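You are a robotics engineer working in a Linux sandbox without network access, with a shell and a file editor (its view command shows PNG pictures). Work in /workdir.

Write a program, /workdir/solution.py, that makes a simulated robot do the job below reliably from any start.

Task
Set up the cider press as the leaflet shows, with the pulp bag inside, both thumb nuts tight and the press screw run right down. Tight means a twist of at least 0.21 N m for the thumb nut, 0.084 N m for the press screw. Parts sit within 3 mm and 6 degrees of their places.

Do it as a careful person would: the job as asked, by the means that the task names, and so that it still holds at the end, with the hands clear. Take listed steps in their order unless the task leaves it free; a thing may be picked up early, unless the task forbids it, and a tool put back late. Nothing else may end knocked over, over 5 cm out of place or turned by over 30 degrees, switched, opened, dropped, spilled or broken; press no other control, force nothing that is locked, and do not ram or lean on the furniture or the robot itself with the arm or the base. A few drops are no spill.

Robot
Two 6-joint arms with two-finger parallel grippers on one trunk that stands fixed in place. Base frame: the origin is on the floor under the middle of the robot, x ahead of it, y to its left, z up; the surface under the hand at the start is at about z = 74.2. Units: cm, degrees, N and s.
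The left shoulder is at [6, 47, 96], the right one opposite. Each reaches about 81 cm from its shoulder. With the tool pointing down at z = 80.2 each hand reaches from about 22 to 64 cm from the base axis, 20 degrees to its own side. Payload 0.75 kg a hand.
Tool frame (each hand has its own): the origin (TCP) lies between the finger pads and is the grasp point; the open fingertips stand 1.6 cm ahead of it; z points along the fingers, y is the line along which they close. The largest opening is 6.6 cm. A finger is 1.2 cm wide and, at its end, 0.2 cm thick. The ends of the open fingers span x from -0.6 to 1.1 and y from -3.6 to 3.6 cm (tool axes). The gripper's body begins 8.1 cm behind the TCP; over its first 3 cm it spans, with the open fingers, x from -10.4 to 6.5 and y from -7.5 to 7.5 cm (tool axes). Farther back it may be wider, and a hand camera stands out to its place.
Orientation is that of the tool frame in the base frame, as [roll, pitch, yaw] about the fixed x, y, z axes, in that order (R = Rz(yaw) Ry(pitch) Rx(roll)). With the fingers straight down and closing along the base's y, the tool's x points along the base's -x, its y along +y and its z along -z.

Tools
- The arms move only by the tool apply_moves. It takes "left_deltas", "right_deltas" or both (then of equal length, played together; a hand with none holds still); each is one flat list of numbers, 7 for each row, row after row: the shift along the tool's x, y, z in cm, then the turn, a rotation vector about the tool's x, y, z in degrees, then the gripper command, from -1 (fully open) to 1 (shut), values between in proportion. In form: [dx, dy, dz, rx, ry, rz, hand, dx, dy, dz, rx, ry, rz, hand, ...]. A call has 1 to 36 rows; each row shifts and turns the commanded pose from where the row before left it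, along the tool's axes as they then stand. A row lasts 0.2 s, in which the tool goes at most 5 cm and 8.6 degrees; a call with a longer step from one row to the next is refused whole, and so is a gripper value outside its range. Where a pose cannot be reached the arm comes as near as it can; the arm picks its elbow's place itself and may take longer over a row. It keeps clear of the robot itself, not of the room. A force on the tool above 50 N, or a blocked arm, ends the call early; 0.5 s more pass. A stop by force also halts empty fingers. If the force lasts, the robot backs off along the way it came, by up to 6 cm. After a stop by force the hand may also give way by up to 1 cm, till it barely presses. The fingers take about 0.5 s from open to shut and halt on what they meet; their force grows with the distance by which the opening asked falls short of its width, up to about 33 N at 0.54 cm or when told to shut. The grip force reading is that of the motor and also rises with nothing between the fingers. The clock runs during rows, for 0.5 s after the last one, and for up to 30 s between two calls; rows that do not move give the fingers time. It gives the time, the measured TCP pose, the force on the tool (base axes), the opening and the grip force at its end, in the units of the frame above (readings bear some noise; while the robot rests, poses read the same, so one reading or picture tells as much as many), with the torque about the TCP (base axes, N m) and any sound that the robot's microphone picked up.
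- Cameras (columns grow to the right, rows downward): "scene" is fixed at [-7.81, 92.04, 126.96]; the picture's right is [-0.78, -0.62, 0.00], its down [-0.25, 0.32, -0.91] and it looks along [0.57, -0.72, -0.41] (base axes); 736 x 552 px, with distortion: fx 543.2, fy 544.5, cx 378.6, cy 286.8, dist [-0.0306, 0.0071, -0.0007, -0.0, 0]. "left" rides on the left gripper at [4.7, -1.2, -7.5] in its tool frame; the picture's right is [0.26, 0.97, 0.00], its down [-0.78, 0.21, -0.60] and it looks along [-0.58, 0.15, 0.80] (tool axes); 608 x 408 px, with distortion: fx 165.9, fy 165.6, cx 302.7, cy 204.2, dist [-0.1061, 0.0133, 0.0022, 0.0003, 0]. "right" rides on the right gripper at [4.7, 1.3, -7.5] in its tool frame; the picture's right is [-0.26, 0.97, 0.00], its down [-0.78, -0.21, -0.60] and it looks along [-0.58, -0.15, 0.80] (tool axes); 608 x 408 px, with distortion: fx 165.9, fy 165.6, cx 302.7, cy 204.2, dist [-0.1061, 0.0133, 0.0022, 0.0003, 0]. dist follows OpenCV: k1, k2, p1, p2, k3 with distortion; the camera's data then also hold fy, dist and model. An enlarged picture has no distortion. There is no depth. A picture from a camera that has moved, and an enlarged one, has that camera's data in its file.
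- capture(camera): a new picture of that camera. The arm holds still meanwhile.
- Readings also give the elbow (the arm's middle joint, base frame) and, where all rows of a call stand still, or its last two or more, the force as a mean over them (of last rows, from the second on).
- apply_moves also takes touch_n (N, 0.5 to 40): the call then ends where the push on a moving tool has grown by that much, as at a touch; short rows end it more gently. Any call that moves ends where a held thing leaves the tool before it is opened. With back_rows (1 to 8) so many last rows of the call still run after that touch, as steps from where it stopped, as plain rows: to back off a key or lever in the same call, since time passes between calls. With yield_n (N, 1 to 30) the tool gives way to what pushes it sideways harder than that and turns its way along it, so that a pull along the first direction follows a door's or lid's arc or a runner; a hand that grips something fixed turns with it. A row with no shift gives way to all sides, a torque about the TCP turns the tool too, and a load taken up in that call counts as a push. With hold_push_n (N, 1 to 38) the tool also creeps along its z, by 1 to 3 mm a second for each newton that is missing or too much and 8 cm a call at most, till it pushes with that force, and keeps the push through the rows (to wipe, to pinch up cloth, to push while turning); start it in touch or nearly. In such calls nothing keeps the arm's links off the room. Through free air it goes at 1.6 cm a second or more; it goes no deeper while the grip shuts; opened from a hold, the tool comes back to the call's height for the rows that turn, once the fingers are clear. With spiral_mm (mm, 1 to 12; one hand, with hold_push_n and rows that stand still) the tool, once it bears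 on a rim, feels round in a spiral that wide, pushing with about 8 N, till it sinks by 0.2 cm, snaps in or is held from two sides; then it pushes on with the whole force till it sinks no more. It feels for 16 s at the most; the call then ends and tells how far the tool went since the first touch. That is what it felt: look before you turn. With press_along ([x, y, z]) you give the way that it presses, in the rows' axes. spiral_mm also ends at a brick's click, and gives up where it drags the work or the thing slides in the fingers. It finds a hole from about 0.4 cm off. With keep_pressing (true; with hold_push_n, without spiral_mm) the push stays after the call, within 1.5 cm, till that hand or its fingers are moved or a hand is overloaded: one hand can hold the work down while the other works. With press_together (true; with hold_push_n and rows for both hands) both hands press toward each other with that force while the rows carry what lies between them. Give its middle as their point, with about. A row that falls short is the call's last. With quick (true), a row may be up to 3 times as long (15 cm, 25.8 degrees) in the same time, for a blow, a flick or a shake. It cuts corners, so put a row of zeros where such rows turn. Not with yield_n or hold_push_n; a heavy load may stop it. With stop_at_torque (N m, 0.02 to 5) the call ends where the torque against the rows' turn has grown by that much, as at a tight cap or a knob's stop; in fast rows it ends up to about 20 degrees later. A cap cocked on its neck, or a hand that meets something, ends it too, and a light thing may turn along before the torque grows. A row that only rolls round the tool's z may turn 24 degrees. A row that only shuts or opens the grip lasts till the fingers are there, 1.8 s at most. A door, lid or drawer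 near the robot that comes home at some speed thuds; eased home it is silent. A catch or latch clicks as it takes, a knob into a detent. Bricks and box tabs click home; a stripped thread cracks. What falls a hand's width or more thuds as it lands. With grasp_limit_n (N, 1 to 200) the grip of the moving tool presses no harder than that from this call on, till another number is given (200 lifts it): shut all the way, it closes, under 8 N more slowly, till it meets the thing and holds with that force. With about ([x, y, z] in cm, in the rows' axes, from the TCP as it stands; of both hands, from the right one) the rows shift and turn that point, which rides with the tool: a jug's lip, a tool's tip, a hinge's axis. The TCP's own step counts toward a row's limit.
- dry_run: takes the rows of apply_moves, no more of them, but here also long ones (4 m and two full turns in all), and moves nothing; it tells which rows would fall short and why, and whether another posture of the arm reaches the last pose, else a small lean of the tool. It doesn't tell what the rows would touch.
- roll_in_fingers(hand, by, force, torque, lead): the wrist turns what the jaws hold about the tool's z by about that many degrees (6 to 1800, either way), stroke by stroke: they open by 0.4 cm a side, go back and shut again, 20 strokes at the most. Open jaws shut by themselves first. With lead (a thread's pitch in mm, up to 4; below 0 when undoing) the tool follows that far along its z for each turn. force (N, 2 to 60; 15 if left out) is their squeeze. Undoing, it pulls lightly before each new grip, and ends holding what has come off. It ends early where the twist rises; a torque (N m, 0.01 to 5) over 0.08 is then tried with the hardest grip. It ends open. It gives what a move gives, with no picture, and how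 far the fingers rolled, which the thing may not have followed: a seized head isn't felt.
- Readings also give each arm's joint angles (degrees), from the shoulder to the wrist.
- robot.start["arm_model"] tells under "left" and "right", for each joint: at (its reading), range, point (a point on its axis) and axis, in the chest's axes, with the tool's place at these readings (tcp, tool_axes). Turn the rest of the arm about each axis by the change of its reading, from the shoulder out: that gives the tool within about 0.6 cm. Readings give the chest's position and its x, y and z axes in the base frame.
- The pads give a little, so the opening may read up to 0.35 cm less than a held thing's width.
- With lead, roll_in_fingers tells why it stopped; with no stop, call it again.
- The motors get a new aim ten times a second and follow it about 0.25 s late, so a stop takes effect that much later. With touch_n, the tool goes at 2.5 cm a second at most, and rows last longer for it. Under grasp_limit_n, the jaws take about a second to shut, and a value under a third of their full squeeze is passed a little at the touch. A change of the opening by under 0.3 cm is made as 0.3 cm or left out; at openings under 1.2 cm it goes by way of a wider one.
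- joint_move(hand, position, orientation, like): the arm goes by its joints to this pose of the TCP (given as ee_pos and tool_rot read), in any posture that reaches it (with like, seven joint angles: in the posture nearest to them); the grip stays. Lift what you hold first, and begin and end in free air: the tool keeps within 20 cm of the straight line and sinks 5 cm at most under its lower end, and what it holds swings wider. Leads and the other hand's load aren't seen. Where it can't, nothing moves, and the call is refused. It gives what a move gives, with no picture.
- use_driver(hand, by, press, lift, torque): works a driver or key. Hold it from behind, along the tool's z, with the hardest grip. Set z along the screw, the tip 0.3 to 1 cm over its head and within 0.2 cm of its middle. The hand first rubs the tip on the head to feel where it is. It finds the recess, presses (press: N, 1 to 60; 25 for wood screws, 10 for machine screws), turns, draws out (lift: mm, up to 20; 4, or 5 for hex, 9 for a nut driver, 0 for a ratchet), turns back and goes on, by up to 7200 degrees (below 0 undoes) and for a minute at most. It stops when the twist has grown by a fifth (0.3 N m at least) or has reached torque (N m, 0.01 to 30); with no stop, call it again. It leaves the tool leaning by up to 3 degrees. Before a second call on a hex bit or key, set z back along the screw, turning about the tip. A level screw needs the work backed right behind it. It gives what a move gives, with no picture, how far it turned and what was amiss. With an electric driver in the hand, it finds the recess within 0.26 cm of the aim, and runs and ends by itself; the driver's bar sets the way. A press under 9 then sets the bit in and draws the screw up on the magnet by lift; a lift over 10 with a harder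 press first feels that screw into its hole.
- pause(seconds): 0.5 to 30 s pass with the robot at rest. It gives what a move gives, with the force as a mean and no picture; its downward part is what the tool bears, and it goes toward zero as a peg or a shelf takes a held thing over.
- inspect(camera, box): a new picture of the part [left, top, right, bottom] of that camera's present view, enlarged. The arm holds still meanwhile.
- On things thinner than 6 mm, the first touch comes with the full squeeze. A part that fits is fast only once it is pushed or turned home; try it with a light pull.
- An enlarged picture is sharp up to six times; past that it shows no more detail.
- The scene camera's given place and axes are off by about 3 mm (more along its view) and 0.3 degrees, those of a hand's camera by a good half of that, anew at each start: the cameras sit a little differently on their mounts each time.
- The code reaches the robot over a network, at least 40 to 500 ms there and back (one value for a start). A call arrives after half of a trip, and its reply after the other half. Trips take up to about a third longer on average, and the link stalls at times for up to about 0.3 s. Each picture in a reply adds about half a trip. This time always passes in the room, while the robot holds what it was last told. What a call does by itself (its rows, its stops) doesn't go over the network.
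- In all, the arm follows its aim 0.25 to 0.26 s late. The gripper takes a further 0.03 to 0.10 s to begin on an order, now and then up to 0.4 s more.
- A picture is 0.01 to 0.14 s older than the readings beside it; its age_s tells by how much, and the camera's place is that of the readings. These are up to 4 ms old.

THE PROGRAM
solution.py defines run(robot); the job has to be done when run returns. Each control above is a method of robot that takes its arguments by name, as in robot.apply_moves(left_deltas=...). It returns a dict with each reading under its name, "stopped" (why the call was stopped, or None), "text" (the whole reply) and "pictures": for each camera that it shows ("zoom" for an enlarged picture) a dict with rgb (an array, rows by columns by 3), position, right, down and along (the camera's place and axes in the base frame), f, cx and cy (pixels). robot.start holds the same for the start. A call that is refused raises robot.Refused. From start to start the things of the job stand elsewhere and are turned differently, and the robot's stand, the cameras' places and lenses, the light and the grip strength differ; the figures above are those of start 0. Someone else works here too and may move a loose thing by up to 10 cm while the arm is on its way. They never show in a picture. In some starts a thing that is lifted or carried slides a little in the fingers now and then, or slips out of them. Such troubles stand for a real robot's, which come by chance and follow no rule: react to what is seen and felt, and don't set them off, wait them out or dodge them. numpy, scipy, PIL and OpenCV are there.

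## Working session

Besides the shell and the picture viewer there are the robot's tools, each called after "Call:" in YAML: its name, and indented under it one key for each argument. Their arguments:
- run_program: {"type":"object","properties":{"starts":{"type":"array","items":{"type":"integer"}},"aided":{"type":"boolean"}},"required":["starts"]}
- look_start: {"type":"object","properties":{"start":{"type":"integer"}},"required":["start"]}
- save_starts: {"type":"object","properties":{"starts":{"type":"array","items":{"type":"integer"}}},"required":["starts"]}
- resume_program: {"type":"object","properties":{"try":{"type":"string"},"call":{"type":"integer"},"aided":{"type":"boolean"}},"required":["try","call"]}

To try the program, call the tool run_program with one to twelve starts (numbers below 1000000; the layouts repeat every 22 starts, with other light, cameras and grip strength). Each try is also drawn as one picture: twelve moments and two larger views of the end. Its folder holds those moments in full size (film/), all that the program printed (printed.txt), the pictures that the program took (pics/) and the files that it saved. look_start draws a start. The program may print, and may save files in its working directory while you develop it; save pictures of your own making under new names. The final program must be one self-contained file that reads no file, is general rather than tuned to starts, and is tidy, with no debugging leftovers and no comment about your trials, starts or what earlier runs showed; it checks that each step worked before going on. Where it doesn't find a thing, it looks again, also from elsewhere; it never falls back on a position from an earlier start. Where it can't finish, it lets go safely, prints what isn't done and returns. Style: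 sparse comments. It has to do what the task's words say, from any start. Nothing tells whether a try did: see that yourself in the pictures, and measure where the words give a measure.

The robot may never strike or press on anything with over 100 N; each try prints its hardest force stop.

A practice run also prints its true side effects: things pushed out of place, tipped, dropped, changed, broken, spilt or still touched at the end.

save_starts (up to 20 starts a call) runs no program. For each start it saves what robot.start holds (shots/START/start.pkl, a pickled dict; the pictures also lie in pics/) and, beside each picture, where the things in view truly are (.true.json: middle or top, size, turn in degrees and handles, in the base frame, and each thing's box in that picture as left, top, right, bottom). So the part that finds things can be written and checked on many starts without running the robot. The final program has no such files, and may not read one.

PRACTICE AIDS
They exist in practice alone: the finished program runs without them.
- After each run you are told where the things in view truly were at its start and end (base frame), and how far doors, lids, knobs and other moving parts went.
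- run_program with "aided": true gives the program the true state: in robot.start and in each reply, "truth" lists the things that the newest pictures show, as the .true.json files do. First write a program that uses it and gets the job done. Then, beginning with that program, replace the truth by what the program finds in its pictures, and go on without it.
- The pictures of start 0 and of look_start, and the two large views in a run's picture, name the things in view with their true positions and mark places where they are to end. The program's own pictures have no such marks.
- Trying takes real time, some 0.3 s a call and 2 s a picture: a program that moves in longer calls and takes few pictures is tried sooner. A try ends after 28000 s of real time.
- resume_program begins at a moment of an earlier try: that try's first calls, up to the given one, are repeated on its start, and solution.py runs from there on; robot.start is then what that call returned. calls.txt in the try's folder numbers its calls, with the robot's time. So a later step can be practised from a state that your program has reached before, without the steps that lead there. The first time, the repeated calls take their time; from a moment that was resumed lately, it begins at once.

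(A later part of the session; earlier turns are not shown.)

```bash
cd /workdir && cat src/i_hands.py
```

```text
class Grip:
    """A hold on a part: the point between the pads, how far ahead of the TCP it lies, and the hand's axes.

    The hand may come with a lean and a skew, which the part takes on about the pivot as the pads shut."""

    def __init__(self, point, width, tilt=0.0, ahead=0.0, way=0.0, play=1.8, lie=np.eye(3), lean=0.0, skew=0.0,
                 favour=0.0, pivot=(0, 0, 0)):
        self.point, self.width, self.ahead, self.play = point, width, ahead, play
        self.axes, pivot = lie.T @ downward(point, tilt, way)[:3, :3], shift(*pivot) @ shift(z=ahead)
        self.lean = pivot @ frame(turn([lean, 0, 0] + skew * downward(point, tilt)[2, :3])) @ inv(pivot)
        self.cost = tilt / 25 + abs(lean) / 3 + abs(skew) / 10 - favour
        self.cant = norm(turn_of(self.lean[:3, :3]))

    def hold(self, scale):
        return frame(self.axes, np.multiply(self.point, scale)) @ shift(z=-self.ahead)

    def pose(self, scale):
        return self.hold(scale) @ self.lean

    def opening(self, scale):
        return min(self.width * scale + self.play, 6.6)


def way_back(T):
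    """The way in which a hand at T best comes off what is between its pads."""
    return -T[:3, 2] if T[2, 2] > -0.52 else unit(UP - T[:3, 1] * T[2, 1])


def low_grip(y, floor, width, tilt):
    """A grip whose fingertips just clear the floor."""
    return Grip((0, y, floor + 0.25 + 0.6 * np.cos(tilt * RAD) + np.sin(tilt * RAD)), width, tilt, 1.05)


def cross_grips(rest, points, axis, width, tilts=(0, 15, 30, 45, 56), favour=0.0):
    """Grips from above across a limb, along this axis, of a part that rests thus."""
    return [Grip(at(inv(rest), [x, y, max(z, low_grip(0, 0, 0, tilt).point[2])]), width, tilt, 1.05,
                 heading(rest[:3, axis]) + way, 1.3 + abs(skew) / 12, rest[:3, :3], skew=skew, favour=favour)
            for x, y, z in at(rest, points) for tilt in tilts for way in (0, 180) for skew in about(28 * (tilt > 40), 28)]


TILTS = (0, 15, 30)
# The grips by which the left hand fits each part, and all those by which a hand can take it.
GRIPS = {"stave": [Grip((0, 0, STAVE_LENGTH - 0.3), 0.96, 15, way=180, play=2.0)],
         "hoop": [low_grip(y, 0.75, 1.65, tilt) for tilt in TILTS for y in (-5.6, 5.6)],
         "bag": [Grip((0, 0, 11 + tilt / 500), 1.9, tilt, 1.05) for tilt in (*TILTS, 42, 52)],
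         "plate": [low_grip(0, 0.85, 4.4, tilt) for tilt in TILTS],
         "beam": [low_grip(0, 0, 2.92, tilt) for tilt in TILTS]
         + [Grip((0, 0, 1.15), 2.92, ahead=1.05, play=1.2, lean=lean) for lean in (-11, 11)],
         "nut": [low_grip(0, 0.15, 2.9, 0)],
         "screw": [Grip((0, 0, 0), 2.68, ahead=0.8)]}
HANDLES = {"stave": GRIPS["stave"] + [Grip((0, 0, STAVE_LENGTH - 6.5), 0.96, 62, play=2.0, favour=6)]
           + [Grip((0, 0, STAVE_LENGTH - 0.9), width, tilt, 1.05, way, 1.3, favour=-1.5)
              for width, way in ((0.96, 0), (2.5, 90)) for tilt in (-18, 0, 18)]
           + [grip for rest, width in zip(RESTS["stave"], (2.5, 0.96))
              for grip in cross_grips(rest, [(0, 0, z) for z in (4.5, 2.6, 1.0)], 2, width)],
           "hoop": GRIPS["hoop"] + cross_grips(RESTS["hoop"][1], [(0, 6.33, 0.6)], 0, 0.25, TILTS),
           "bag": GRIPS["bag"],
           "plate": GRIPS["plate"] + [low_grip(0, 0.85, 4.4, 45)]
           + [Grip((-3.3, 0, 0.39), 0.77, 90, 1.05, 0, 6, turn([90 * k, 0, 0]), 24 * k, pivot=(0, -2.4 * k, 4.3)) for k in (-1, 1)],
           "beam": GRIPS["beam"] + [grip for rest, width in zip(RESTS["beam"], (2.92, 1.5, 2.92))
                                    for grip in cross_grips(rest, [(-7, 0, 0.75), (7, 0, 0.75)], 0, width, (25, 45))],
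           "nut": [low_grip(0, 0, 2.9, tilt) for tilt in (*TILTS, 40, 52)],
           "screw": [grip for spin in (-7, 7) for x, z in ((-3.1, 0), (3.1, 0), (0, -3.4), (0, -4.8), (0, -6), (0, -7.5))
                     for grip in cross_grips(lying(85, 0, spin, 1.34), [(x, 0, z)], *((0, 0.8) if x else (2, 1.22)),
                                             favour=-(x ** 2 + (z + 2.5) ** 2) / 8)]}
# Where the pads can meet on each part: the middle and half sizes of a box, the turn of their line from y, and the width.
PINCHES = {"stave": [((0, 0, 3), (1, 0, 2.7), (0, 0, 0), 0.96), ((0, 0, 3), (0, 0.45, 2.7), (0, 0, 90), 2.5)],
           "hoop": [((0, 5.6, 1.6), 0, (0, 0, 0), 1.65), ((0, 6.33, 0.4), 0, (0, 0, 0), 0.25), ((6, 0, 0.93), 0, (90, 0, 0), 1.86)],
           "bag": [((0, 0, 10.7), (0.2, 0, 0.4), (0, 0, 0), 1.9)],
           "plate": [((0, 0, 2), (0.3, 0, 0.6), (0, 0, 0), 4.4), ((3.3, 0, 0.39), (0.6, 0, 0), (90, 0, 0), 0.77)],
           "beam": [((6.5, 0, 0.75), (5, 0, 0.6), (0, 0, 0), 2.92), ((7, 0, 0.75), (4.5, 1.1, 0), (90, 0, 0), 1.5)],
           "nut": [((0, 0, 0.68), (0.2, 0, 0.65), (0, 0, 0), 2.9), ((0, 0, 0.68), (1.1, 0, 0), (90, 0, 0), 1.35)],
           "screw": [pinch for a in range(0, 180, 15) for pinch in (((0, 0, -5.2), (0, 0, 2.8), (0, 0, a), 1.22),
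                                                                    ((3.1, 0, 0), (0.7, 0, 0), (a, 0, 0), 0.8))]}
# For a held part: the share of its edges that shows if it has not slid, and how it may swing and spin between the pads.
SLIDES = {"stave": (0.62, about(48, 6), [0]), "hoop": (0.75, about(32, 4), about(5, 5)), "bag": (0.62, about(40, 8), about(8, 8)),
          "plate": (0.62, about(40, 8), [0]), "beam": (0.88, about(40, 4), [0]), "nut": (0.62, about(40, 8), [0]),
          "screw": (0.62, about(144, 8), about(32, 16))}


def pinch_grip(pinch, u):
    """The grip at a pinch that is given by seven numbers between -1 and 1."""
    middle, half, lie, width = pinch
    tilt, lean, skew = 200 * u[3], 28 * u[4] ** 3, 28 * u[5] ** 3
    grip = Grip(middle + half * u[:3], width, tilt, 1.05, 180 * (u[6] > 0), 1.1 + np.hypot(lean, skew) / 14, turn(lie), lean, skew)
    grip.cost = (grip.cant / 15) ** 2
    return grip


class Hands(Bench):
    def best_turn(self, arm, part, T, G, opening, rise=3.0, ignore=(), roll=None, step=0):
        """Merit of the best of the part's like turns at T, for a hand that holds it at G, and that turn."""
        best = (-1000, -1000, np.eye(4))
        ignore = [part, *ignore] + [self.bag] * (part is self.plate and self.bag.parent is self.base)
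        for like in part.likes(step):
            E = T @ like @ G
            if E[2, 2] < -0.25:
                merit = self.merit(arm, E, ignore, opening) + min(arm.spare(moved(E, rise * UP)) - 5, 0)
                merit -= 0 if roll is None else abs(arm.joints_for(E)[5] - roll) / 3
                best = max(best, (merit - part.heavy * arm.strain(E), merit, like), key=lambda choice: choice[0])
        return best[1:]

    def rate(self, arm, part, T, grip):
        return self.best_turn(arm, part, T, grip.pose(self.scale), grip.opening(self.scale), ignore=self.belief.arms)[0]

    def rate_held(self, arm, part, T, grip, rise=3.0):
        return self.best_turn(arm, part, T, grip.hold(self.scale), grip.width + 0.8, rise, self.belief.arms)[0]

    def plan_grip(self, arm, part, grips, goal=None, rise=3.0):
        """The best grip for taking the part from where it is and setting it at the goal, and the merit of taking it."""
        best = (-np.inf, -np.inf, None)
        for grip in sorted(grips, key=lambda grip: grip.cost):
            if best[0] > -1.5 - grip.cost:
                break
            G = grip.pose(self.scale)
            merit, like = self.best_turn(arm, part, part.pose(), G, grip.opening(self.scale), ignore=self.belief.arms)
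            score = merit - grip.cost + 3 * min(merit + 5, 0) - part.heavy * arm.strain(part.pose() @ like @ G)
            if goal is not None and score > best[0]:
                score += self.rate_held(arm, part, goal, grip, rise)
            best = max(best, (score, merit, grip), key=lambda choice: choice[0])
        return best[1:]

    def close_in(self, arm, T, point=(0, 0, 0), tolerance=0.1, way=UP):
        """Comes down to T in shrinking steps, until the point of the hand is over its place."""
        miss = np.inf
        for k in range(7):
            stopped = arm.glide(T if k else moved(T, 0.6 * way), 1.0 if k else 1.5) or ""
            before, miss = miss, at(T, point) - at(arm.pose(), point)
            log("close_in", miss, gap(arm.pose(), T)[3:])
            if "force" in stopped or k > 1 and norm(miss) > 1 and norm(miss - before) < 0.3:
                raise Trouble(f"the {arm.side} hand met something")
            if k and (norm(miss - 0.7 * way * (miss @ way)) < tolerance or arm.force @ way > 22 and norm(miss) < 0.7):
                break

    def shut_on(self, arm, part, width, cant=0):
        arm.fingers(0)
        log("grip", part.name, arm.opening, width * self.scale)
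        if not -0.65 < arm.opening - width * self.scale < (0.6 if part is self.bag else 0.35) + cant / 30:
            raise Trouble(f"the {arm.side} hand missed the {part.name}")
        arm.held = min(arm.opening, width * self.scale)

    def attach(self, arm, part, grip):
        """Shuts the hand on the part, which the pads centre."""
        self.shut_on(arm, part, grip.width, grip.cant)
        G, arm.ahead = grip.hold(self.scale), grip.ahead
        slip, across = gap(G, inv(part.pose()) @ arm.pose() @ inv(grip.lean)), G[:3, 1]
        slip = np.r_[slip[:3] - across * (slip[:3] @ across), across * (slip[3:] @ across)]
        part.put(arm, inv(nudge(G, slip)), IN_HAND)

    def sight(self, arm, part, doubt=NUDGED, marks=()):
        """Checks from where the hand is that the part, and what carries it, is still there."""
        parts = [part, *marks] + [part.parent] * isinstance(part.parent, Part)
        parts[-1].doubt(doubt * [1, 1, 1, 1, 1, parts[-1].period > 0])
        shares = self.belief.observe(arm, arm.picture(part.body(), 20), parts, 0.45)
        if shares[part] < 0.45:
            lost = parts[-1] if shares[parts[-1]] < 0.45 else part
            lost.known = False
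            raise Trouble(f"the {lost.name} is not where it was")

    def approach(self, arm, part, grip):
        """From where the open hand best comes to this grip."""
        T, hold = part.pose() @ grip.pose(self.scale), part.pose() @ grip.hold(self.scale)

        def clear(way):
            sweep = [gap(T, arm.within(moved(T, k * way)))[:3] for k in (0.7, 1.5, 3, 5)]
            return min(self.clearance(arm, T, (), grip.opening(self.scale), sweep), 0.3)

        return max([way_back(T if T[2, 2] > -0.52 else hold), way_back(T), -T[:3, 2], UP], key=clear)

    def pick(self, arm, part, grip):
        G, opening = grip.pose(self.scale), grip.opening(self.scale)
        merit, like = self.best_turn(arm, part, part.pose(), G, opening)
        if merit < -12:
            raise Trouble(f"the {arm.side} hand cannot get at the {part.name}")
        stray = part.parent is None and (part is self.screw or not part.resting(part.start))
        part.relabel(like)
        arm.grip, way = 1 - opening / 3.3, self.approach(arm, part, grip)
        log("pick", arm.side, part.name, np.round(grip.point, 2), "tilt", angle((part.pose() @ G)[:3, 2], -UP), "cant", grip.cant, "cost", grip.cost, merit)
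        posture = arm.joints_for(part.pose() @ G)
        on_table = part.parent is None and part.body()[:, 2].min() < self.table + 1.2
        try:
            for back in [5 * way + 7 * UP] * (part.parent is self.rack and arm is self.right) + [5 * way]:
                self.travel(arm, arm.within(moved(part.pose() @ G, back)), posture)
                self.sight(arm, part, STRAYED if stray else NUDGED)
            self.close_in(arm, moved(part.pose() @ G, 2.2 * way), tolerance=0.2, way=way)
            self.sight(arm, part, JOGGED)
            self.close_in(arm, part.pose() @ G, (0, 0, 1), 0.12, way)
            if arm.off(part.pose() @ G) > 0.7:
                raise Trouble(f"the {arm.side} hand does not get down to the {part.name}")
            self.attach(arm, part, grip)
        except Trouble:
            grip.cost += 1.5 * (part in self.belief.known)
            self.misses += 1
            raise
        self.misses = 0
        for reach in (49 if part.heavy else np.inf, 45, 38):
            if on_table:
                self.draw_in(arm, reach)
            way = self.way_up(arm, arm.pose()) if on_table else UP
            lift = next((k for k in (3.5, 7, 10) if self.clearance(arm, moved(arm.pose(), k * way)) > 0.3), 13)
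            T = arm.within(moved(arm.pose(), lift * way))
            arm.glide(T, 1.2)
            if not on_table or (T - arm.pose())[2, 3] < 1.6:
                break

    def draw_in(self, arm, reach):
        """Slides the load to within this reach of the shoulder, which cannot raise much at full stretch."""
        T, home = moved(arm.pose(), 0.8 * UP), flat(arm.shoulder - arm.pose()[:3, 3])
        steps = [k * bearing(heading(home) + a) for a in about(60, 15) for k in (3, 6, 9, 12, 15)] * int(norm(home) > reach + 2)
        free = [d for d in steps if arm.spare(moved(T, d)) > 3 and self.clearance(arm, T, sweep=np.linspace(0, d, 8)[1:]) > 0.6]
        if free:
            arm.glide(moved(T, min(free, key=lambda d: max(norm(home - d), reach) + 0.05 * norm(d))), 2.0)

    def let_go(self, arm, part, parent, sigma):
        ground = shift(z=self.table) if parent is None else parent.pose()
        part.put(parent, inv(ground) @ part.pose(), sigma)
        arm.fingers(arm.opening + 0.8)
        arm.glide(arm.within(moved(arm.pose(), 4 * way_back(arm.pose()))), 1.5)

    def follow_slide(self, arm, part, marks):
        """Fits a held part from each pose that it may have swung to between the pads; gives the best fit's share of edges."""
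        def fit(E, doubt=SLID):
            belief.x, belief.P = x.copy(), P.copy()
            part.put(holder, E, doubt)
            share = belief.observe(arm, view, [part, *marks])[part]
            size = len(belief.trace(arm, view, [part]).get(part, ()))
            rating = (share + 3 * belief.closeness(arm, view, part) + sight.likeness(arm, [part])) * size / (size + 30)
            return rating + haze.score(moved(part.pose(), -self.table * UP)), share, belief.x, belief.P, E, part.local()

        belief, holder, T, pivot = self.belief, part.parent, part.local(), shift(z=part.parent.ahead)
        limb = T[:3, 0 if abs((inv(T) @ pivot)[0, 3]) > 1.5 else 2] if part is self.screw else np.eye(3)[0]
        poses = [pivot @ frame(turn([0, a, 0]) @ turn(b * limb)) @ inv(pivot) @ T for a, b in product(*SLIDES[part.name][1:])]
        view, part.known = arm.picture(np.concatenate([part.body(holder.pose() @ E) for E in poses]), 30), False
        sight, part.known = Sight(arm, view), True
        haze, x, P = Silhouettes(part, [sight]), belief.x, belief.P
        fits = [fit(T, SLID / 2)]
        for _ in range(3):
            fits = sorted([*fits, *map(fit, poses)], key=lambda found: -found[0])
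            poses = [found[-1] for found in fits[:3]]
        _, share, belief.x, belief.P, part.start, _ = fits[0]
        return share

    def check_hold(self, arm, part, marks=(), points=None):
< truncated lines 246-443 >
...t, rest, grip):
        """The pose of the hand, as near to straight down as can be, that has this grip on the resting part."""
        return min((rest @ like @ grip.hold(self.scale) for like in part.likes()), key=lambda E: E[2, 2])

    def ways_down(self, part, rest, movers, most):
        """Poses from which the part comes to this rest, with who can hold it so: the rest itself, then tipped ones."""
        yield rest, {arm: [grip for grip in grips if self.steepest(part, rest, grip)[2, 2] < -0.34] for arm, grips in movers.items()}
        ways = []
        for arm, grips in movers.items():
            for grip, tilt in product(grips, (63, 50)):
                E = self.steepest(part, rest, grip)
                tip = max(angle(E[:3, 2], -UP) - tilt, 0)
                R = frame(turn(tip * unit(np.cross(UP, E[:3, 2]))))
                low = part.body(R @ rest)[:, 2].min()
                drop = max(low - at(R @ E, arm.shape(grip.width * self.scale + 0.8))[:, 2].min() + 0.1, 0)
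                if 0 < tip + 15 * drop < most:
                    ways.append((tip + 15 * drop + 5 * grip.cant / 15, (arm, tilt), moved(R @ rest, (drop - low) * UP), {arm: [grip]}))
        ways.sort(key=lambda way: way[0])
        for k, (_, kind, lie, able) in enumerate(ways):
            if all(kind != way[1] for way in ways[:k]):
                yield lie, able

    def spot_for(self, part, user, wanted, barred=np.inf, movers=None, most=0):
        """An arm and its grips to lay the part on a free place from which the user takes it by a wanted grip, and that place."""
        movers = movers or {arm: self.usable(arm, part) for arm in (user, self.other(user))}
        for rest in part.rests()[:None if most else 1]:
            takes = [grip for grip in wanted if (self.steepest(part, rest, grip) @ grip.lean)[2, 2] < -0.4]
            for lie, able in self.ways_down(part, rest, movers, most) if takes else ():
                reach = max(angle(self.steepest(part, rest, grip)[:3, 2], -UP) for grip in takes) / 4
                for T in self.places(part, lie, user, reach, barred) if any(able.values()) else ():
                    goal = moved(T, self.table * UP)
                    for arm, grips in able.items():
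                        if (any(self.rate_held(arm, part, goal @ lie, grip) > -4.5 for grip in grips)
                                and any(self.rate(user, part, goal @ rest, grip) > -4.5 for grip in takes)):
                            return arm, part, T @ lie, grips
        return None

    def better_spot(self, part, movers):
        """A move that brings the part nearer to the left hand's grip on it, or at least into the open."""
        aims = [(self.left, GRIPS[part.name], 45), (self.right, self.passing(part), 45)]
        aims += [(arm, self.handles(part), most) for most in (45, 100) for arm in self.belief.arms[::-1 if part is self.screw else 1]]
        for user, wanted, most in aims if any(movers.values()) else ():
            move = self.spot_for(part, user, wanted, movers=movers, most=most)
            if move:
                return move
        return None

    def shift_part(self, arm, part, spot, grips):
        self.park(self.other(arm))
        if part.parent is not arm:
            self.pick(arm, part, self.plan_grip(arm, part, grips, moved(spot, self.table * UP))[1])
        self.set_down(arm, part, spot)

    def pusher(self, part, way):
        """The better arm and its pose, a little too high, with the shut fingers squarely behind the part; or None."""
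        middle = part.body().mean(0)
        line = flat(middle) + min(part.body()[:, 2].min() + 1.5, middle[2]) * UP - np.outer(np.arange(16, 0, -0.1), way)
        tip = next((p for p in line if part.distance([p]) < 1.1), line[0])
        poses = [downward(tip + 0.4 * UP, tilt, heading(way) + a) @ shift(-0.2, 0, -1.65)
                 for tilt in (0, 25, 45) for a in (90, 270, 0, 180) if part.distance([tip + 0.6 * way]) < 0.62]
        choices = [(self.merit(arm, T, self.belief.arms, 0) - T[2, 2], arm, T) for arm in self.belief.arms for T in poses]
        merit, *choice = max(choices, key=lambda choice: choice[0], default=[-np.inf])
        return choice if merit > -6 else None

    def plan_push(self, part):
        """An arm, its pose behind the part and the shortest free slide that brings the part to where a hand can grip it."""
        body, others, grips = part.body() + 0.3 * UP, [p for p in self.belief.known if p is not part], self.handles(part)
        along, wedged = heading(np.linalg.eigh(np.cov(body.T))[1][:, -1]), min(0, *(p.distance(body) for p in others))
        ways = [(way, *start) for way in map(bearing, along + np.arange(0, 360, 15)) if (start := self.pusher(part, way))]
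        edge, middle = self.inland(), body.mean(0)
        for k in range(1, 21):
            ways = [(way, arm, T) for way, arm, T in ways if edge[cells(middle + k * way)] >= min(4, edge[cells(middle)])
                    and min(p.distance(body + k * way) for p in others) > wedged - 0.25
                    and self.merit(arm, moved(T, (k + 1) * way), [part, *self.belief.arms], 0) > -8]
            for way, arm, T in ways if k % 2 == 0 else ():
                if any(self.rate(arm, part, moved(part.pose(), k * way + 0.2 * UP), grip) > -5 for grip in grips):
                    return arm, moved(T, -0.35 * UP), (k + 1.3) * way
        return None

    def push(self, part):
        """Slides a part out of a tight place with the shut fingers; tells whether there was a way."""
        plan, self.misses = part.parent is None and self.plan_push(part), 0
        log("push", part.name, plan and plan[2])
        if plan:
            arm, T, slide = plan
            self.park(self.other(arm))
            arm.fingers(0)
            self.travel(arm, arm.within(moved(T, 4 * UP)))
            self.close_in(arm, moved(T, 2 * UP), tolerance=0.2)
            self.close_in(arm, T, (0, 0, 1.65), 0.12)
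            arm.glide(moved(T, slide), 0.5, free=False, touch_n=18)
            part.put(None, moved(part.local(), slide), ANYHOW)
            part.known = False
            arm.glide(arm.within(moved(arm.pose(), 5 * UP - unit(slide))), 1.5)
        return bool(plan)

    def fetch(self, part, goal, rise=3.0):
        """Gets the part into the left hand: at once, from the right hand, or after laying it in a better place."""
        left, right, wanted = self.left, self.right, GRIPS[part.name]
        for _ in range(8):
            if not part.known:
                self.find_again(part)
            if part.parent is left:
                return
            if part.parent is right:
                self.hand_over(part)
                continue
            arm, (merit, grip) = left, self.plan_grip(left, part, wanted, goal, rise)
            passing = self.passing(part) if merit < -5.5 else []
            other = self.plan_grip(right, part, passing)
            if other[0] > merit:
                arm, (merit, grip) = right, other
            if merit < -5.5 and self.misses > 1 and self.push(part):
                continue
            move = merit < -5.5 and (self.better_spot(part, {a: self.usable(a, part) for a in (left, right)})
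                                     or self.better_spot(part, {a: self.improvised(a, part) for a in (left, right)}))
            log("fetch", part.name, arm.side, merit, bool(move))
            if move:
                self.shift_part(*move)
            elif merit > -12:
                self.park(self.other(arm), 16 if arm is right and part.point()[1] < -12 else 35)
                self.pick(arm, part, grip)
            elif not self.push(part):
                break
        raise Trouble(f"no hand can get at the {part.name}")

    def towed(self, hitch, way):
        """The base's poses, centimetre by centimetre, while its ring is drawn along a line at this bearing."""
        front, back = (flat(self.base.point(*r * bearing(hitch))) for r in (RING, -RING))
        for _ in range(36):
            along = unit(front - back) * RING * self.scale
            yield frame(rz(heading(along) - hitch), front - along + self.table * UP)
            front, back = front + bearing(way), front - 2 * along

    def ring_hold(self, T, hitch, flip, tilt):
        """The left hand on the ring of a base at T, leaning as far as its reach demands."""
        tip = at(T, (RING * bearing(hitch) + 3.0 * UP) * self.scale)
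        for lean in range(0, 36, 2):
            R = turn(lean * bearing(heading(tip - self.left.shoulder) - 90)) @ T[:3, :3]
            E = frame(R, tip) @ downward((0, 0, 0), tilt, hitch + flip) @ shift(z=-1.65)
            if self.left.spare(moved(E, 3 * UP)) > 6:
                break
        return E

    def tows(self, lack):
        """Ways to draw the base until nothing lacks, the cheapest first, with the parts that must make way."""
        costs = {self.plate: 1.5, self.hoop: 2, self.beam: 2, self.bag: 2, **dict.fromkeys(self.nuts, 1)}
        things = [p for p in self.aboard(None) if p is not self.base]
        home, now, found = heading(self.left.shoulder - self.base.point()), distances(self.base.body()), []
        for hitch in (-126, -90, -54, 54, 90, 126):
            facing = heading(self.base.pose()[:3, 0]) + hitch
            for way in facing + np.arange(-50, 51, 10) if abs(wrap(facing - home)) < 75 else ():
                track = list(self.towed(hitch, way))
                end = next((k for k, T in enumerate(track) if lack(T) < -0.8), None)
                if not end:
                    continue
                swept = np.concatenate([self.base.body(T) for T in track[1:end + 1]])
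                lane = distances(swept)
                blockers = [p for p in things if lane[cells(p.body())].min() < min(2.2, now[cells(p.body())].min())]
                cost = end / 15 + abs(way - facing) / 40 + 0.3 * max(15 - self.inland()[cells(track[end][:3, 3])], 0)
                if self.top[cells(swept[swept[:, 2] < self.table + 1])].mean() > 0.995 and all(p in costs for p in blockers):
                    found += [(cost + sum(costs[p] for p in moving), hitch, track[:end + 1], moving, swept)
                              for moving in (blockers, blockers + [self.bag])[:1 + (self.bag in set(things) - set(blockers))]]
        return sorted(found, key=lambda tow: tow[0])

    def plan_tow(self, lack, tilts):
        left, base = self.left, self.base
        aboard = [base, self.right] + self.aboard(base)
        for _, hitch, track, blockers, swept in self.tows(lack):
            choices = []
            for hold in product([hitch], (-90, 90), tilts):
                poses = [self.ring_hold(T, *hold) for T in track[::3] + track[-1:]]
                own = min(base.distance(at(E, BODY_CLOUD), T) for E, T in zip(poses, track[::3] + track[-1:]))
                choices.append((min(self.merit(left, E, aboard + blockers, 3.2) for E in poses) + 20 * min(own - 1.2, 0),
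                                hold, np.concatenate([at(E, BODY_CLOUD) for E in poses])))
            merit, hold, hand = max(choices, key=lambda choice: choice[0])
            if merit < -5:
                continue
            moves, places = [], {part: part.start for part in blockers}
            for part in sorted(blockers, key=lambda p: -np.ptp(p.points[:, :2])):
                barred = np.r_[swept, hand[hand[:, 2] < part.body()[:, 2].max() + 2.5], right_of(0)]
                move = self.spot_for(part, left, GRIPS[part.name], distances(barred))
                if move is None:
                    break
                moves.append(move)
                part.start = move[2]
            for part, start in places.items():
                part.start = start
            if len(moves) == len(blockers):
                return hold, track, moves
        return None

    def draw(self, hold, track):
        """Draws the base along the track by its ring, with as much force as it turns out to need."""
        left, base = self.left, self.base
        poses = [self.ring_hold(T, *hold) for T in track]
        way, pull, press, done = unit(flat(gap(poses[0], poses[-1]))), 18.0, 4.0, 0
        for end in (*range(1, len(poses) - 1, 2), len(poses) - 1):
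            force = pull * way - (press + 0.5 * pull * np.tan(angle(poses[end][:3, 2], -UP) * RAD)) * UP
            stopped = left.follow([left.pulling(E, force) for E in poses[done:end + 1]], free=False)
            lag, rise = gap(left.pose(), poses[end])[:3] @ np.c_[way, -UP]
            log("towed", end, pull, lag, left.force, left.opening, gap(left.pose(), poses[end])[2:])
            pull, press, done = np.clip(pull + 12 * lag, 0, 42), np.clip(press + 8 * rise, 0, 16), end
            if stopped or lag > 3:
                break
        base.put(None, moved(track[done], -self.table * UP), [1.5, 1.5, 0.1, 0.2, 0.2, 5])
        left.glide(left.pose(), 1.0, free=False)
        return track[:done + 1]

    def tow(self, lack):
        """Draws the base toward the left arm until lack(its pose) is gone."""
        left, base = self.left, self.base
        for _ in range(12):
            plans = (self.plan_tow(lambda T: lack(T) - share * lack(base.pose()), tilts)
                     for tilts in ((0,), (-15, 15)) for share in (0, 0.6))
            plan = lack(base.pose()) > 0.5 and next(filter(None, plans), None)
            if not plan:
                break
            hold, track, moves = plan
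            log("tow", hold, len(track), track[-1][:3, 3], [(m[0].side, m[1].name, m[2][:2, 3]) for m in moves])
            for move in moves:
                self.shift_part(*move)
            self.park(self.right)
            left.fingers(3.2)
            self.travel(left, self.viewpoint(left, base))
            self.sight(left, base)
            if norm(base.point() - track[0][:3, 3]) > 1.5:
                continue
            self.travel(left, moved(self.ring_hold(base.pose(), *hold), 3.5 * UP))
            self.sight(left, base)
            self.close_in(left, moved(self.ring_hold(base.pose(), *hold), 2.3 * UP), tolerance=0.2)
            self.close_in(left, self.ring_hold(base.pose(), *hold), tolerance=0.25)
            left.fingers(0)
            log("rim", left.opening)
            track = self.draw(hold, track)
            left.fingers(3.2)
            left.glide(left.within(moved(left.pose(), 4 * UP)), 1.5)
            left.glide(left.within(moved(left.pose(), 15 * UP)))
            self.travel(left, self.viewpoint(left, base))
            guesses = [gap(track[-1], T @ frame(rz(a))) for T in track[::-3] for a in about(16, 8)]
            self.belief.best_fit(left, left.picture(np.r_[base.body(), base.body(track[0])], 10), [base], base.slot, guesses)
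            self.sight(left, base, JOGGED)
            log("base at", base.point(), heading(base.pose()[:3, 0]), heading(track[-1][:3, 0]), lack(base.pose()))
        if lack(base.pose()) > 2:
            raise Trouble("the base does not come within reach")
```

```bash
cd /workdir && cat src/j_job.py
```

```text
# ---------------------------------------------------------------- the job

BASKET_TOP = POCKET_FLOOR + STAVE_LENGTH + 0.23
BAG_LEVEL, PLATE_LEVEL, ENTRY = 2.6, 12.55, 0.6
# For a seated part: the share of its edges that shows, and how far it may seem aside, proud and askew.
SEATS = {"stave": (0.7, 0.4, 0.4, 4), "hoop": (0.75, 0.17, 0.25, 2.2), "bag": (0.4, 0.8, 0.9, 6),
         "plate": (0.6, 0.17, 0.35, 4.5), "beam": (0.8, 0.3, 0.3, 2)}
NUT_TORQUE, SCREW_TORQUE = 0.21, 0.084


class Job(Hands):
    def __init__(self, robot):
        super().__init__(robot)
        self.failures, self.friction = dict.fromkeys(self.staves, 0), 0.03

    def lack(self, T):
        """Centimetres by which the left arm falls short of the work on a base at T."""
        points = [*circle(5.33, 10, RING_TOP + STAVE_LENGTH + 1), (-POST, 0, STUD_TOP + 3), (POST, 0, STUD_TOP + 3),
                  (0, 0, POST_TOP + 2.8 + SCREW_LENGTH)]
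        return -min(map(self.left.stretch, at(T, np.array(points) * self.scale)))

    def make_room(self):
        """Moves the nuts out of the middle of the table and draws the base there."""
        for nut in sorted(self.nuts, key=lambda nut: -nut.point()[1]) * 2:
            move = nut.point()[1] < 32 and (self.spot_for(nut, self.left, GRIPS["nut"], distances(right_of(34)))
                                            or self.spot_for(nut, self.left, HANDLES["nut"][:3]))
            if move:
                self.shift_part(*move)
        self.tow(self.lack)
        apart = distances(self.base.body()) - 5
        for nut in self.nuts:
            move = apart[cells(nut.point())] < 3 and self.spot_for(nut, self.left, GRIPS["nut"], apart)
            if move:
                self.shift_part(*move)

    def tap(self, point):
        """Presses on a point with the shut fingers."""
        left = self.left
        left.fingers(0)
        poses = [frame(left.aimed(point, tilt, 0, roll), point) @ shift(-0.2, 0, -1.65) for tilt in (0, 15) for roll in about(90, 30)]
        T = max(poses, key=lambda T: self.merit(left, moved(T, 2 * UP)))
        self.travel(left, moved(T, 2.5 * UP))
        self.close_in(left, moved(T, 0.8 * UP), tolerance=0.15)
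        left.glide(moved(T, -2 * UP), 0.5, free=False, touch_n=12)
        log("tap", (left.pose() - T)[2, 3], left.force)
        left.glide(left.within(moved(T, 4 * UP)), 1.5)
        left.fingers(4)

    def centre(self, part, seat, beyond):
        """Draws a part to the middle of its seat, and this far on, by shutting the fingers where they would hold it there."""
        left, way = self.left, unit(flat(self.place(seat)[:3, 3] - part.point()))
        opening = min(GRIPS[part.name][0].width * self.scale + 3, 6.6)
        holds = [frame(rz(heading(way) + a), beyond * way) @ grip.pose(self.scale) for grip in GRIPS[part.name] for a in (-90, 90)]
        G = max((G for G in holds if G[:3, 3] @ way < 1),
                key=lambda G: self.merit(left, moved(G, self.place(seat)[:3, 3]), [part, *self.staves], opening) - 3 * G[2, 2])
        left.grip = 1 - opening / 3.3
        self.travel(left, moved(G, self.place(seat)[:3, 3] + 4 * UP))
        self.sight(left, part, JOGGED)
        self.close_in(left, moved(G, self.place(seat)[:3, 3] + 2.2 * UP), tolerance=0.2)
        self.close_in(left, moved(G, self.place(seat)[:3, 3]), (0, 0, 1), 0.06)
        left.fingers(0, 10)
        left.fingers(opening)
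        left.glide(left.within(moved(left.pose(), 4 * UP)), 1.5)

    def misfit(self, part, seat):
        """How far the part is beside its seat and above it, and by how many degrees it is askew."""
        T = inv(self.base.pose()) @ part.pose()
        likes = part.likes(2 * (not part.period or part is self.screw))
        d = min((gap(self.base.sized(seat), T @ like) for like in likes), key=lambda d: norm(d[3:]))
        return np.array([norm(d[:2]), abs(d[2]), norm(d[3:])])

    def at_seat(self, part, seat):
        return part.known and part.parent not in self.belief.arms and (self.misfit(part, seat) < (1, 1.3, 11)).all()

    def measure(self, part, seat):
        """Finds how a part lies that was left at its seat; the hoop may ride on the staves."""
        left, base, left_at, loose = self.left, self.base, part.pose(), part in (self.hoop, self.plate)
        rides = ((0.3, 0.4, 4), (0.8, 0.7, 8), (1.7, 0.4, 20)) * (part is self.hoop)
        guesses = [0] + [np.r_[aside * bearing(a) + rise * UP, tilt * bearing(a + 90)]
                         for aside, rise, tilt in rides for a in range(0, 360, 45)]
        for from_afar in (False, True)[loose:]:
            part.put(base, base.sized(seat), ASKEW if loose else 1.5 * SEATED)
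            if from_afar:
                self.travel(left, self.viewpoint(left, part))
            view = left.picture(base.body(), 5) if loose else left.picture(part.body(), 30)
            share = self.belief.best_fit(left, view, [part, base], part.slot, guesses)[part]
            likeness = Sight(left, view).likeness(left, [part])
            log("check_seat", part.name, int(from_afar), share, likeness, self.misfit(part, seat))
            if share > SEATS[part.name][0] and likeness > 0.05:
                return
        part.known = False
        self.find_again(part, [left_at])

    def settle(self, part, seat, tops):
        """Checks the part in its seat, presses it home on the highest of its tops and centres it."""
        limits = np.array(SEATS[part.name][1:])
        for attempt in range(7):
            self.measure(part, seat)
            _, proud, askew = misfit = self.misfit(part, seat)
            if (misfit < limits * (1 + 0.25 * max(attempt - 2, 0))).all():
                if part.parent is not self.base:
                    part.put(self.base, self.base.sized(seat), SEATED)
                return
            if not self.at_seat(part, seat):
                break
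            if part in (self.hoop, self.plate) and (proud < limits[1] and askew < limits[2] or askew > 6 and attempt % 2):
                self.centre(part, seat, 0.4 if askew > 6 else 0.2 * (part is self.hoop))
            else:
                self.tap(max((part.point(*top) for top in tops), key=lambda p: p[2]))
        raise Trouble(f"the {part.name} is not in its seat")

    def mount(self, part, seat, mouth, tops, marks=(), push=0.4, fall=0.0):
        """Takes the part to its seat on the base, which it enters at the height of the mouth; it may slide the last way alone."""
        if not self.at_seat(part, seat):
            goal, depth = seat @ shift(z=fall), (mouth - seat[2, 3] - fall) * self.scale
            self.fetch(part, self.place(goal), depth + 1.5)
            self.bound = {part: [seat]}
            self.lower(self.left, part, lambda: self.place(goal), depth, [self.base, *marks], push)
            self.let_go(self.left, part, self.base, 4 * SEATED)
        self.settle(part, seat, tops)

    def fit_stave(self, pocket):
        """Takes a stray stave before those in the rack, and those from the right; one that has proved hard comes last."""
        stave = min(self.failures, key=lambda s: (s not in self.left.load() + self.right.load(), self.failures[s] // 2,
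                                                  s.parent is self.rack, round(s.start[0, 3] / 2) * self.rack.pose()[1, 0]))
        try:
            self.mount(stave, pocket @ shift(z=POCKET_FLOOR), RING_TOP, [(0, 0, 0), (0, 0, STAVE_LENGTH)])
        except Trouble as trouble:
            self.failures[stave] += not isinstance(trouble, Dropped) and stave.parent is not self.base
            raise
        del self.failures[stave]

    def tighten(self, torque):
        """Turns on by degrees with the hardest grip; tells whether the part bears the torque, with some to spare."""
        left, wanted, felt = self.left, 1.3 * torque + 0.04 + self.friction, [0]
        left.fingers(0)
        while min(felt[-2:]) < wanted and len(felt) < (30 if max(felt) > torque else 10) and left.command[5] < 171:
            left.roll(left.command[5] + np.clip((wanted - left.torque) / 0.06, 0.6, 2))
            log("probe", left.command[5] - left.q[5], left.q[5], left.torque)
            felt.append(left.torque)
        left.roll(left.q[5] + left.play[5])
        return min(felt[-2:]) >= wanted or np.median(felt[-9:]) > 1.15 * torque + 0.02 + self.friction

    def take_again(self, part, lowest):
        """Grips a part on its thread anew, with the wrist turned back."""
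        left, grip = self.left, GRIPS[part.name][0]
        G, left.grip = grip.pose(self.scale), 1 - grip.opening(self.scale) / 3.3
        part.relabel(self.best_turn(left, part, part.pose(), G, grip.opening(self.scale), roll=-150)[1])
        if norm((part.pose() @ G - left.pose())[:3, 3]) > 4:
            self.travel(left, moved(part.pose() @ G, 2.5 * UP))
        else:
            left.roll(left.joints_for(part.pose() @ G)[5])
            self.friction += 0.3 * (abs(left.torque) - self.friction)
        self.sight(left, part, JOGGED, [self.beam])
        log("height", part.local()[:3, 3] / self.scale, self.friction)
        try:
            self.close_in(left, moved(part.pose() @ G, max(lowest * self.scale - part.local()[2, 3], 0) * UP), tolerance=0.1)
            self.shut_on(left, part, grip.width)
        except Trouble:
            part.known = False
            raise
        left.glide(moved(left.pose(), -0.15 * UP), 1.0, free=False)

    def leave_on_thread(self, part, x, T):
        left, T = self.left, inv(self.base.pose()) @ T
        sigma = [0.04, 0.04, 0.2, 0.5, 0.5, 8 * (part.period > 0)]
        part.put(self.base, frame(rz(heading(T[:3, 0])), [x * self.scale, 0, T[2, 3]]), sigma)
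        left.fingers(GRIPS[part.name][0].opening(self.scale))
        left.glide(left.within(moved(left.pose(), 2.4 * UP)), 1.5)

    def straighten(self, part):
        """Brings the hand in line with a part that has slid in it, under a light squeeze."""
        left, T = self.left, part.pose()
        left.fingers(0, 6)
        left.glide(min((T @ like @ GRIPS[part.name][0].pose(self.scale) for like in part.likes()), key=left.off), 1.0, free=False)
        part.put(left, inv(left.pose()) @ T, IN_HAND)

    def stroke(self):
        """Turns the wrist to its end under a light squeeze; tells whether the part has bound on the way."""
        return self.left.roll(155, 12, stop_at_torque=0.12, grasp_limit_n=16) or self.left.torque > 0.12

    def start_nut(self, nut, seat):
        self.lower(self.left, nut, lambda: self.place(seat), ENTRY, [self.base, self.beam], 0.3, roll=-150, rim=0.9)
        if angle(self.left.pose()[:3, 2], -UP) > 3:
            self.leave_on_thread(nut, seat[0, 3], nut.pose())

    def start_screw(self, screw, seat):
        """Sets the screw's tip in the bush and turns it, until a light pull shows that the thread has caught."""
        left, tip = self.left, -SCREW_LENGTH * self.scale * UP
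        for aside in [0, 0, *circle(0.25, 4)]:
            self.lower(left, screw, lambda: moved(self.place(seat), ENTRY * UP + aside), 0, [self.base, self.beam], 0.9, tip, -150)
            if angle(left.pose()[:3, 2], -UP) > 3:
                self.straighten(screw)
            if self.stroke():
                log("bound at start", left.q[5], left.torque)
                left.roll(-165, 12)
            left.fingers(0)
            T = left.pose()
            left.glide(moved(T, UP), 0.5, free=False)
            log("tug", (left.pose() - T)[2, 3], left.force, screw.point()[2] - self.place(seat)[2, 3], left.opening)
            if (left.pose() - T)[2, 3] < 0.2 - 0.06 * left.force[2]:
                left.glide(T, 0.5, free=False)
                return self.leave_on_thread(screw, 0, screw.pose())
        raise Trouble("the screw does not catch")

    def run_down(self, part, start, x, mouth, lowest, torque):
        """Starts the part on its thread, at the height of the mouth, and turns it down until it bears the torque.

        A part that binds while it is still high is cocked, and is backed off."""
        left, base, seat = self.left, self.base, shift(x, 0, mouth - ENTRY)
        if not (part.known and part.parent not in self.belief.arms and (self.misfit(part, seat) < (0.7, 3, 8)).all()):
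            self.fetch(part, self.place(seat))
            self.bound = {part: [seat @ frame(rz(a)) for a in range(0, part.period or 1, 20)]}
            self.park(self.right)
            start(part, seat)
        part.put(base, inv(base.pose()) @ part.pose(), SEATED)
        binds = 0
        for count in range(30):
            if left.grip < 1:
                self.take_again(part, lowest)
            hold, high = inv(left.pose()) @ part.pose(), part.local()[2, 3] / self.scale > (lowest + seat[2, 3]) / 2 + 0.15
            stopped = self.stroke()
            log("stroke", part.name, count, stopped, high, left.q[5], left.torque, left.opening, left.force, left.pose()[:3, 3])
            if stopped and high and binds < 3:
                stopped, binds = False, binds + 1
                left.roll(-165, 12)
            tight = stopped and self.tighten(torque)
            self.leave_on_thread(part, x, left.pose() @ hold)
            if tight:
                self.sight(left, part, JOGGED, [self.beam])
                log("tight at", part.local()[2, 3] / self.scale - lowest)
                return
        raise Trouble(f"the {part.name} does not come tight")

    def steps(self):
        yield "finding the base", self.calibrate
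        yield "finding the kit", self.find_kit
        yield "drawing the base within reach", self.make_room
        for k, pocket in enumerate(POCKETS):
            yield f"stave {k + 1}", self.fit_stave, pocket
        yield ("the hoop", self.mount, self.hoop, shift(z=BASKET_TOP - HOOP_HEIGHT), BASKET_TOP - 0.23,
               circle(5.6, 12, HOOP_HEIGHT), (), 0.1, 1.05)
        yield "the pulp bag", self.mount, self.bag, shift(z=BAG_LEVEL), BASKET_TOP, [(0, 0, 11.87)], [self.hoop], 0.15
        yield "the plate", self.mount, self.plate, shift(z=PLATE_LEVEL), BASKET_TOP, circle(1.5, 6, PLATE_HEIGHT), [self.hoop], 0
        yield "the beam", self.mount, self.beam, shift(z=POST_TOP), STUD_TOP, circle(8, 2, BEAM_HEIGHT)
        for k, x in enumerate((POST, -POST)):
            yield f"thumb nut {k + 1}", self.run_down, self.nuts[k], self.start_nut, x, STUD_TOP, POST_TOP + BEAM_HEIGHT, NUT_TORQUE
        yield ("the press screw", self.run_down, self.screw, self.start_screw, 0, POST_TOP + 1.84 + SCREW_LENGTH,
               PLATE_LEVEL + PLATE_HEIGHT + SCREW_LENGTH, SCREW_TORQUE)
        yield "clearing the hands", self.free_hands

    def free_hands(self):
        """Lets go of what stands firm, draws both hands back and sets down what they carry."""
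        arms = sorted(self.belief.arms, key=lambda arm: len(arm.load()))
        for arm in arms:
            if arm.grip == 1 and not arm.load():
                arm.fingers(arm.opening + 1.3)
        for arm in arms:
            try:
                if self.bag not in arm.load():
                    self.park(arm)
            except Trouble:
                arm.glide(arm.within(moved(arm.pose() @ shift(z=-3), 6 * UP)), 1.5)
                self.park(arm)
        if self.back < np.inf and not self.base.known:
            self.find_again(self.base)
        for arm in arms:
            for part in arm.load():
                G = inv(part.local())
                grip = Grip(G[:3, 3] / self.scale, arm.held, lie=turn([0, 180, 0]) @ G[:3, :3].T)
                move = self.better_spot(part, {arm: [grip]})
                if move:
                    self.shift_part(*move)

    def recover(self):
        self.free_hands()
        if self.back < np.inf:
            self.travel(self.left, self.viewpoint(self.left, self.base))
            self.sight(self.left, self.base)
            for part in (self.rack, self.hoop, self.bag, self.plate, self.beam, *self.nuts, self.screw):
                if not part.known:
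                    self.find_again(part)
            if self.aboard(self.base):
                self.tow(lambda T: self.lack(T) - 1)

    def persist(self, step, *arguments, tries=12):
        """Does a step, and after a mishap puts things right and begins it again; tells whether it is done."""
        for attempt in range(tries):
            try:
                if attempt:
                    self.recover()
                step(*arguments)
                return True
            except Exception as mishap:
                log("MISHAP", mishap)
                print(f"{mishap}.")
        return False


def run(robot):
    job = Job(robot)
    steps = list(job.steps())
    while steps and job.persist(*steps[0][1:]):
        steps.pop(0)
    if steps:
        job.persist(job.free_hands, tries=1)
        print("Not done:", ", ".join(step[0] for step in steps))
    else:
        print("The press is set up.")
```

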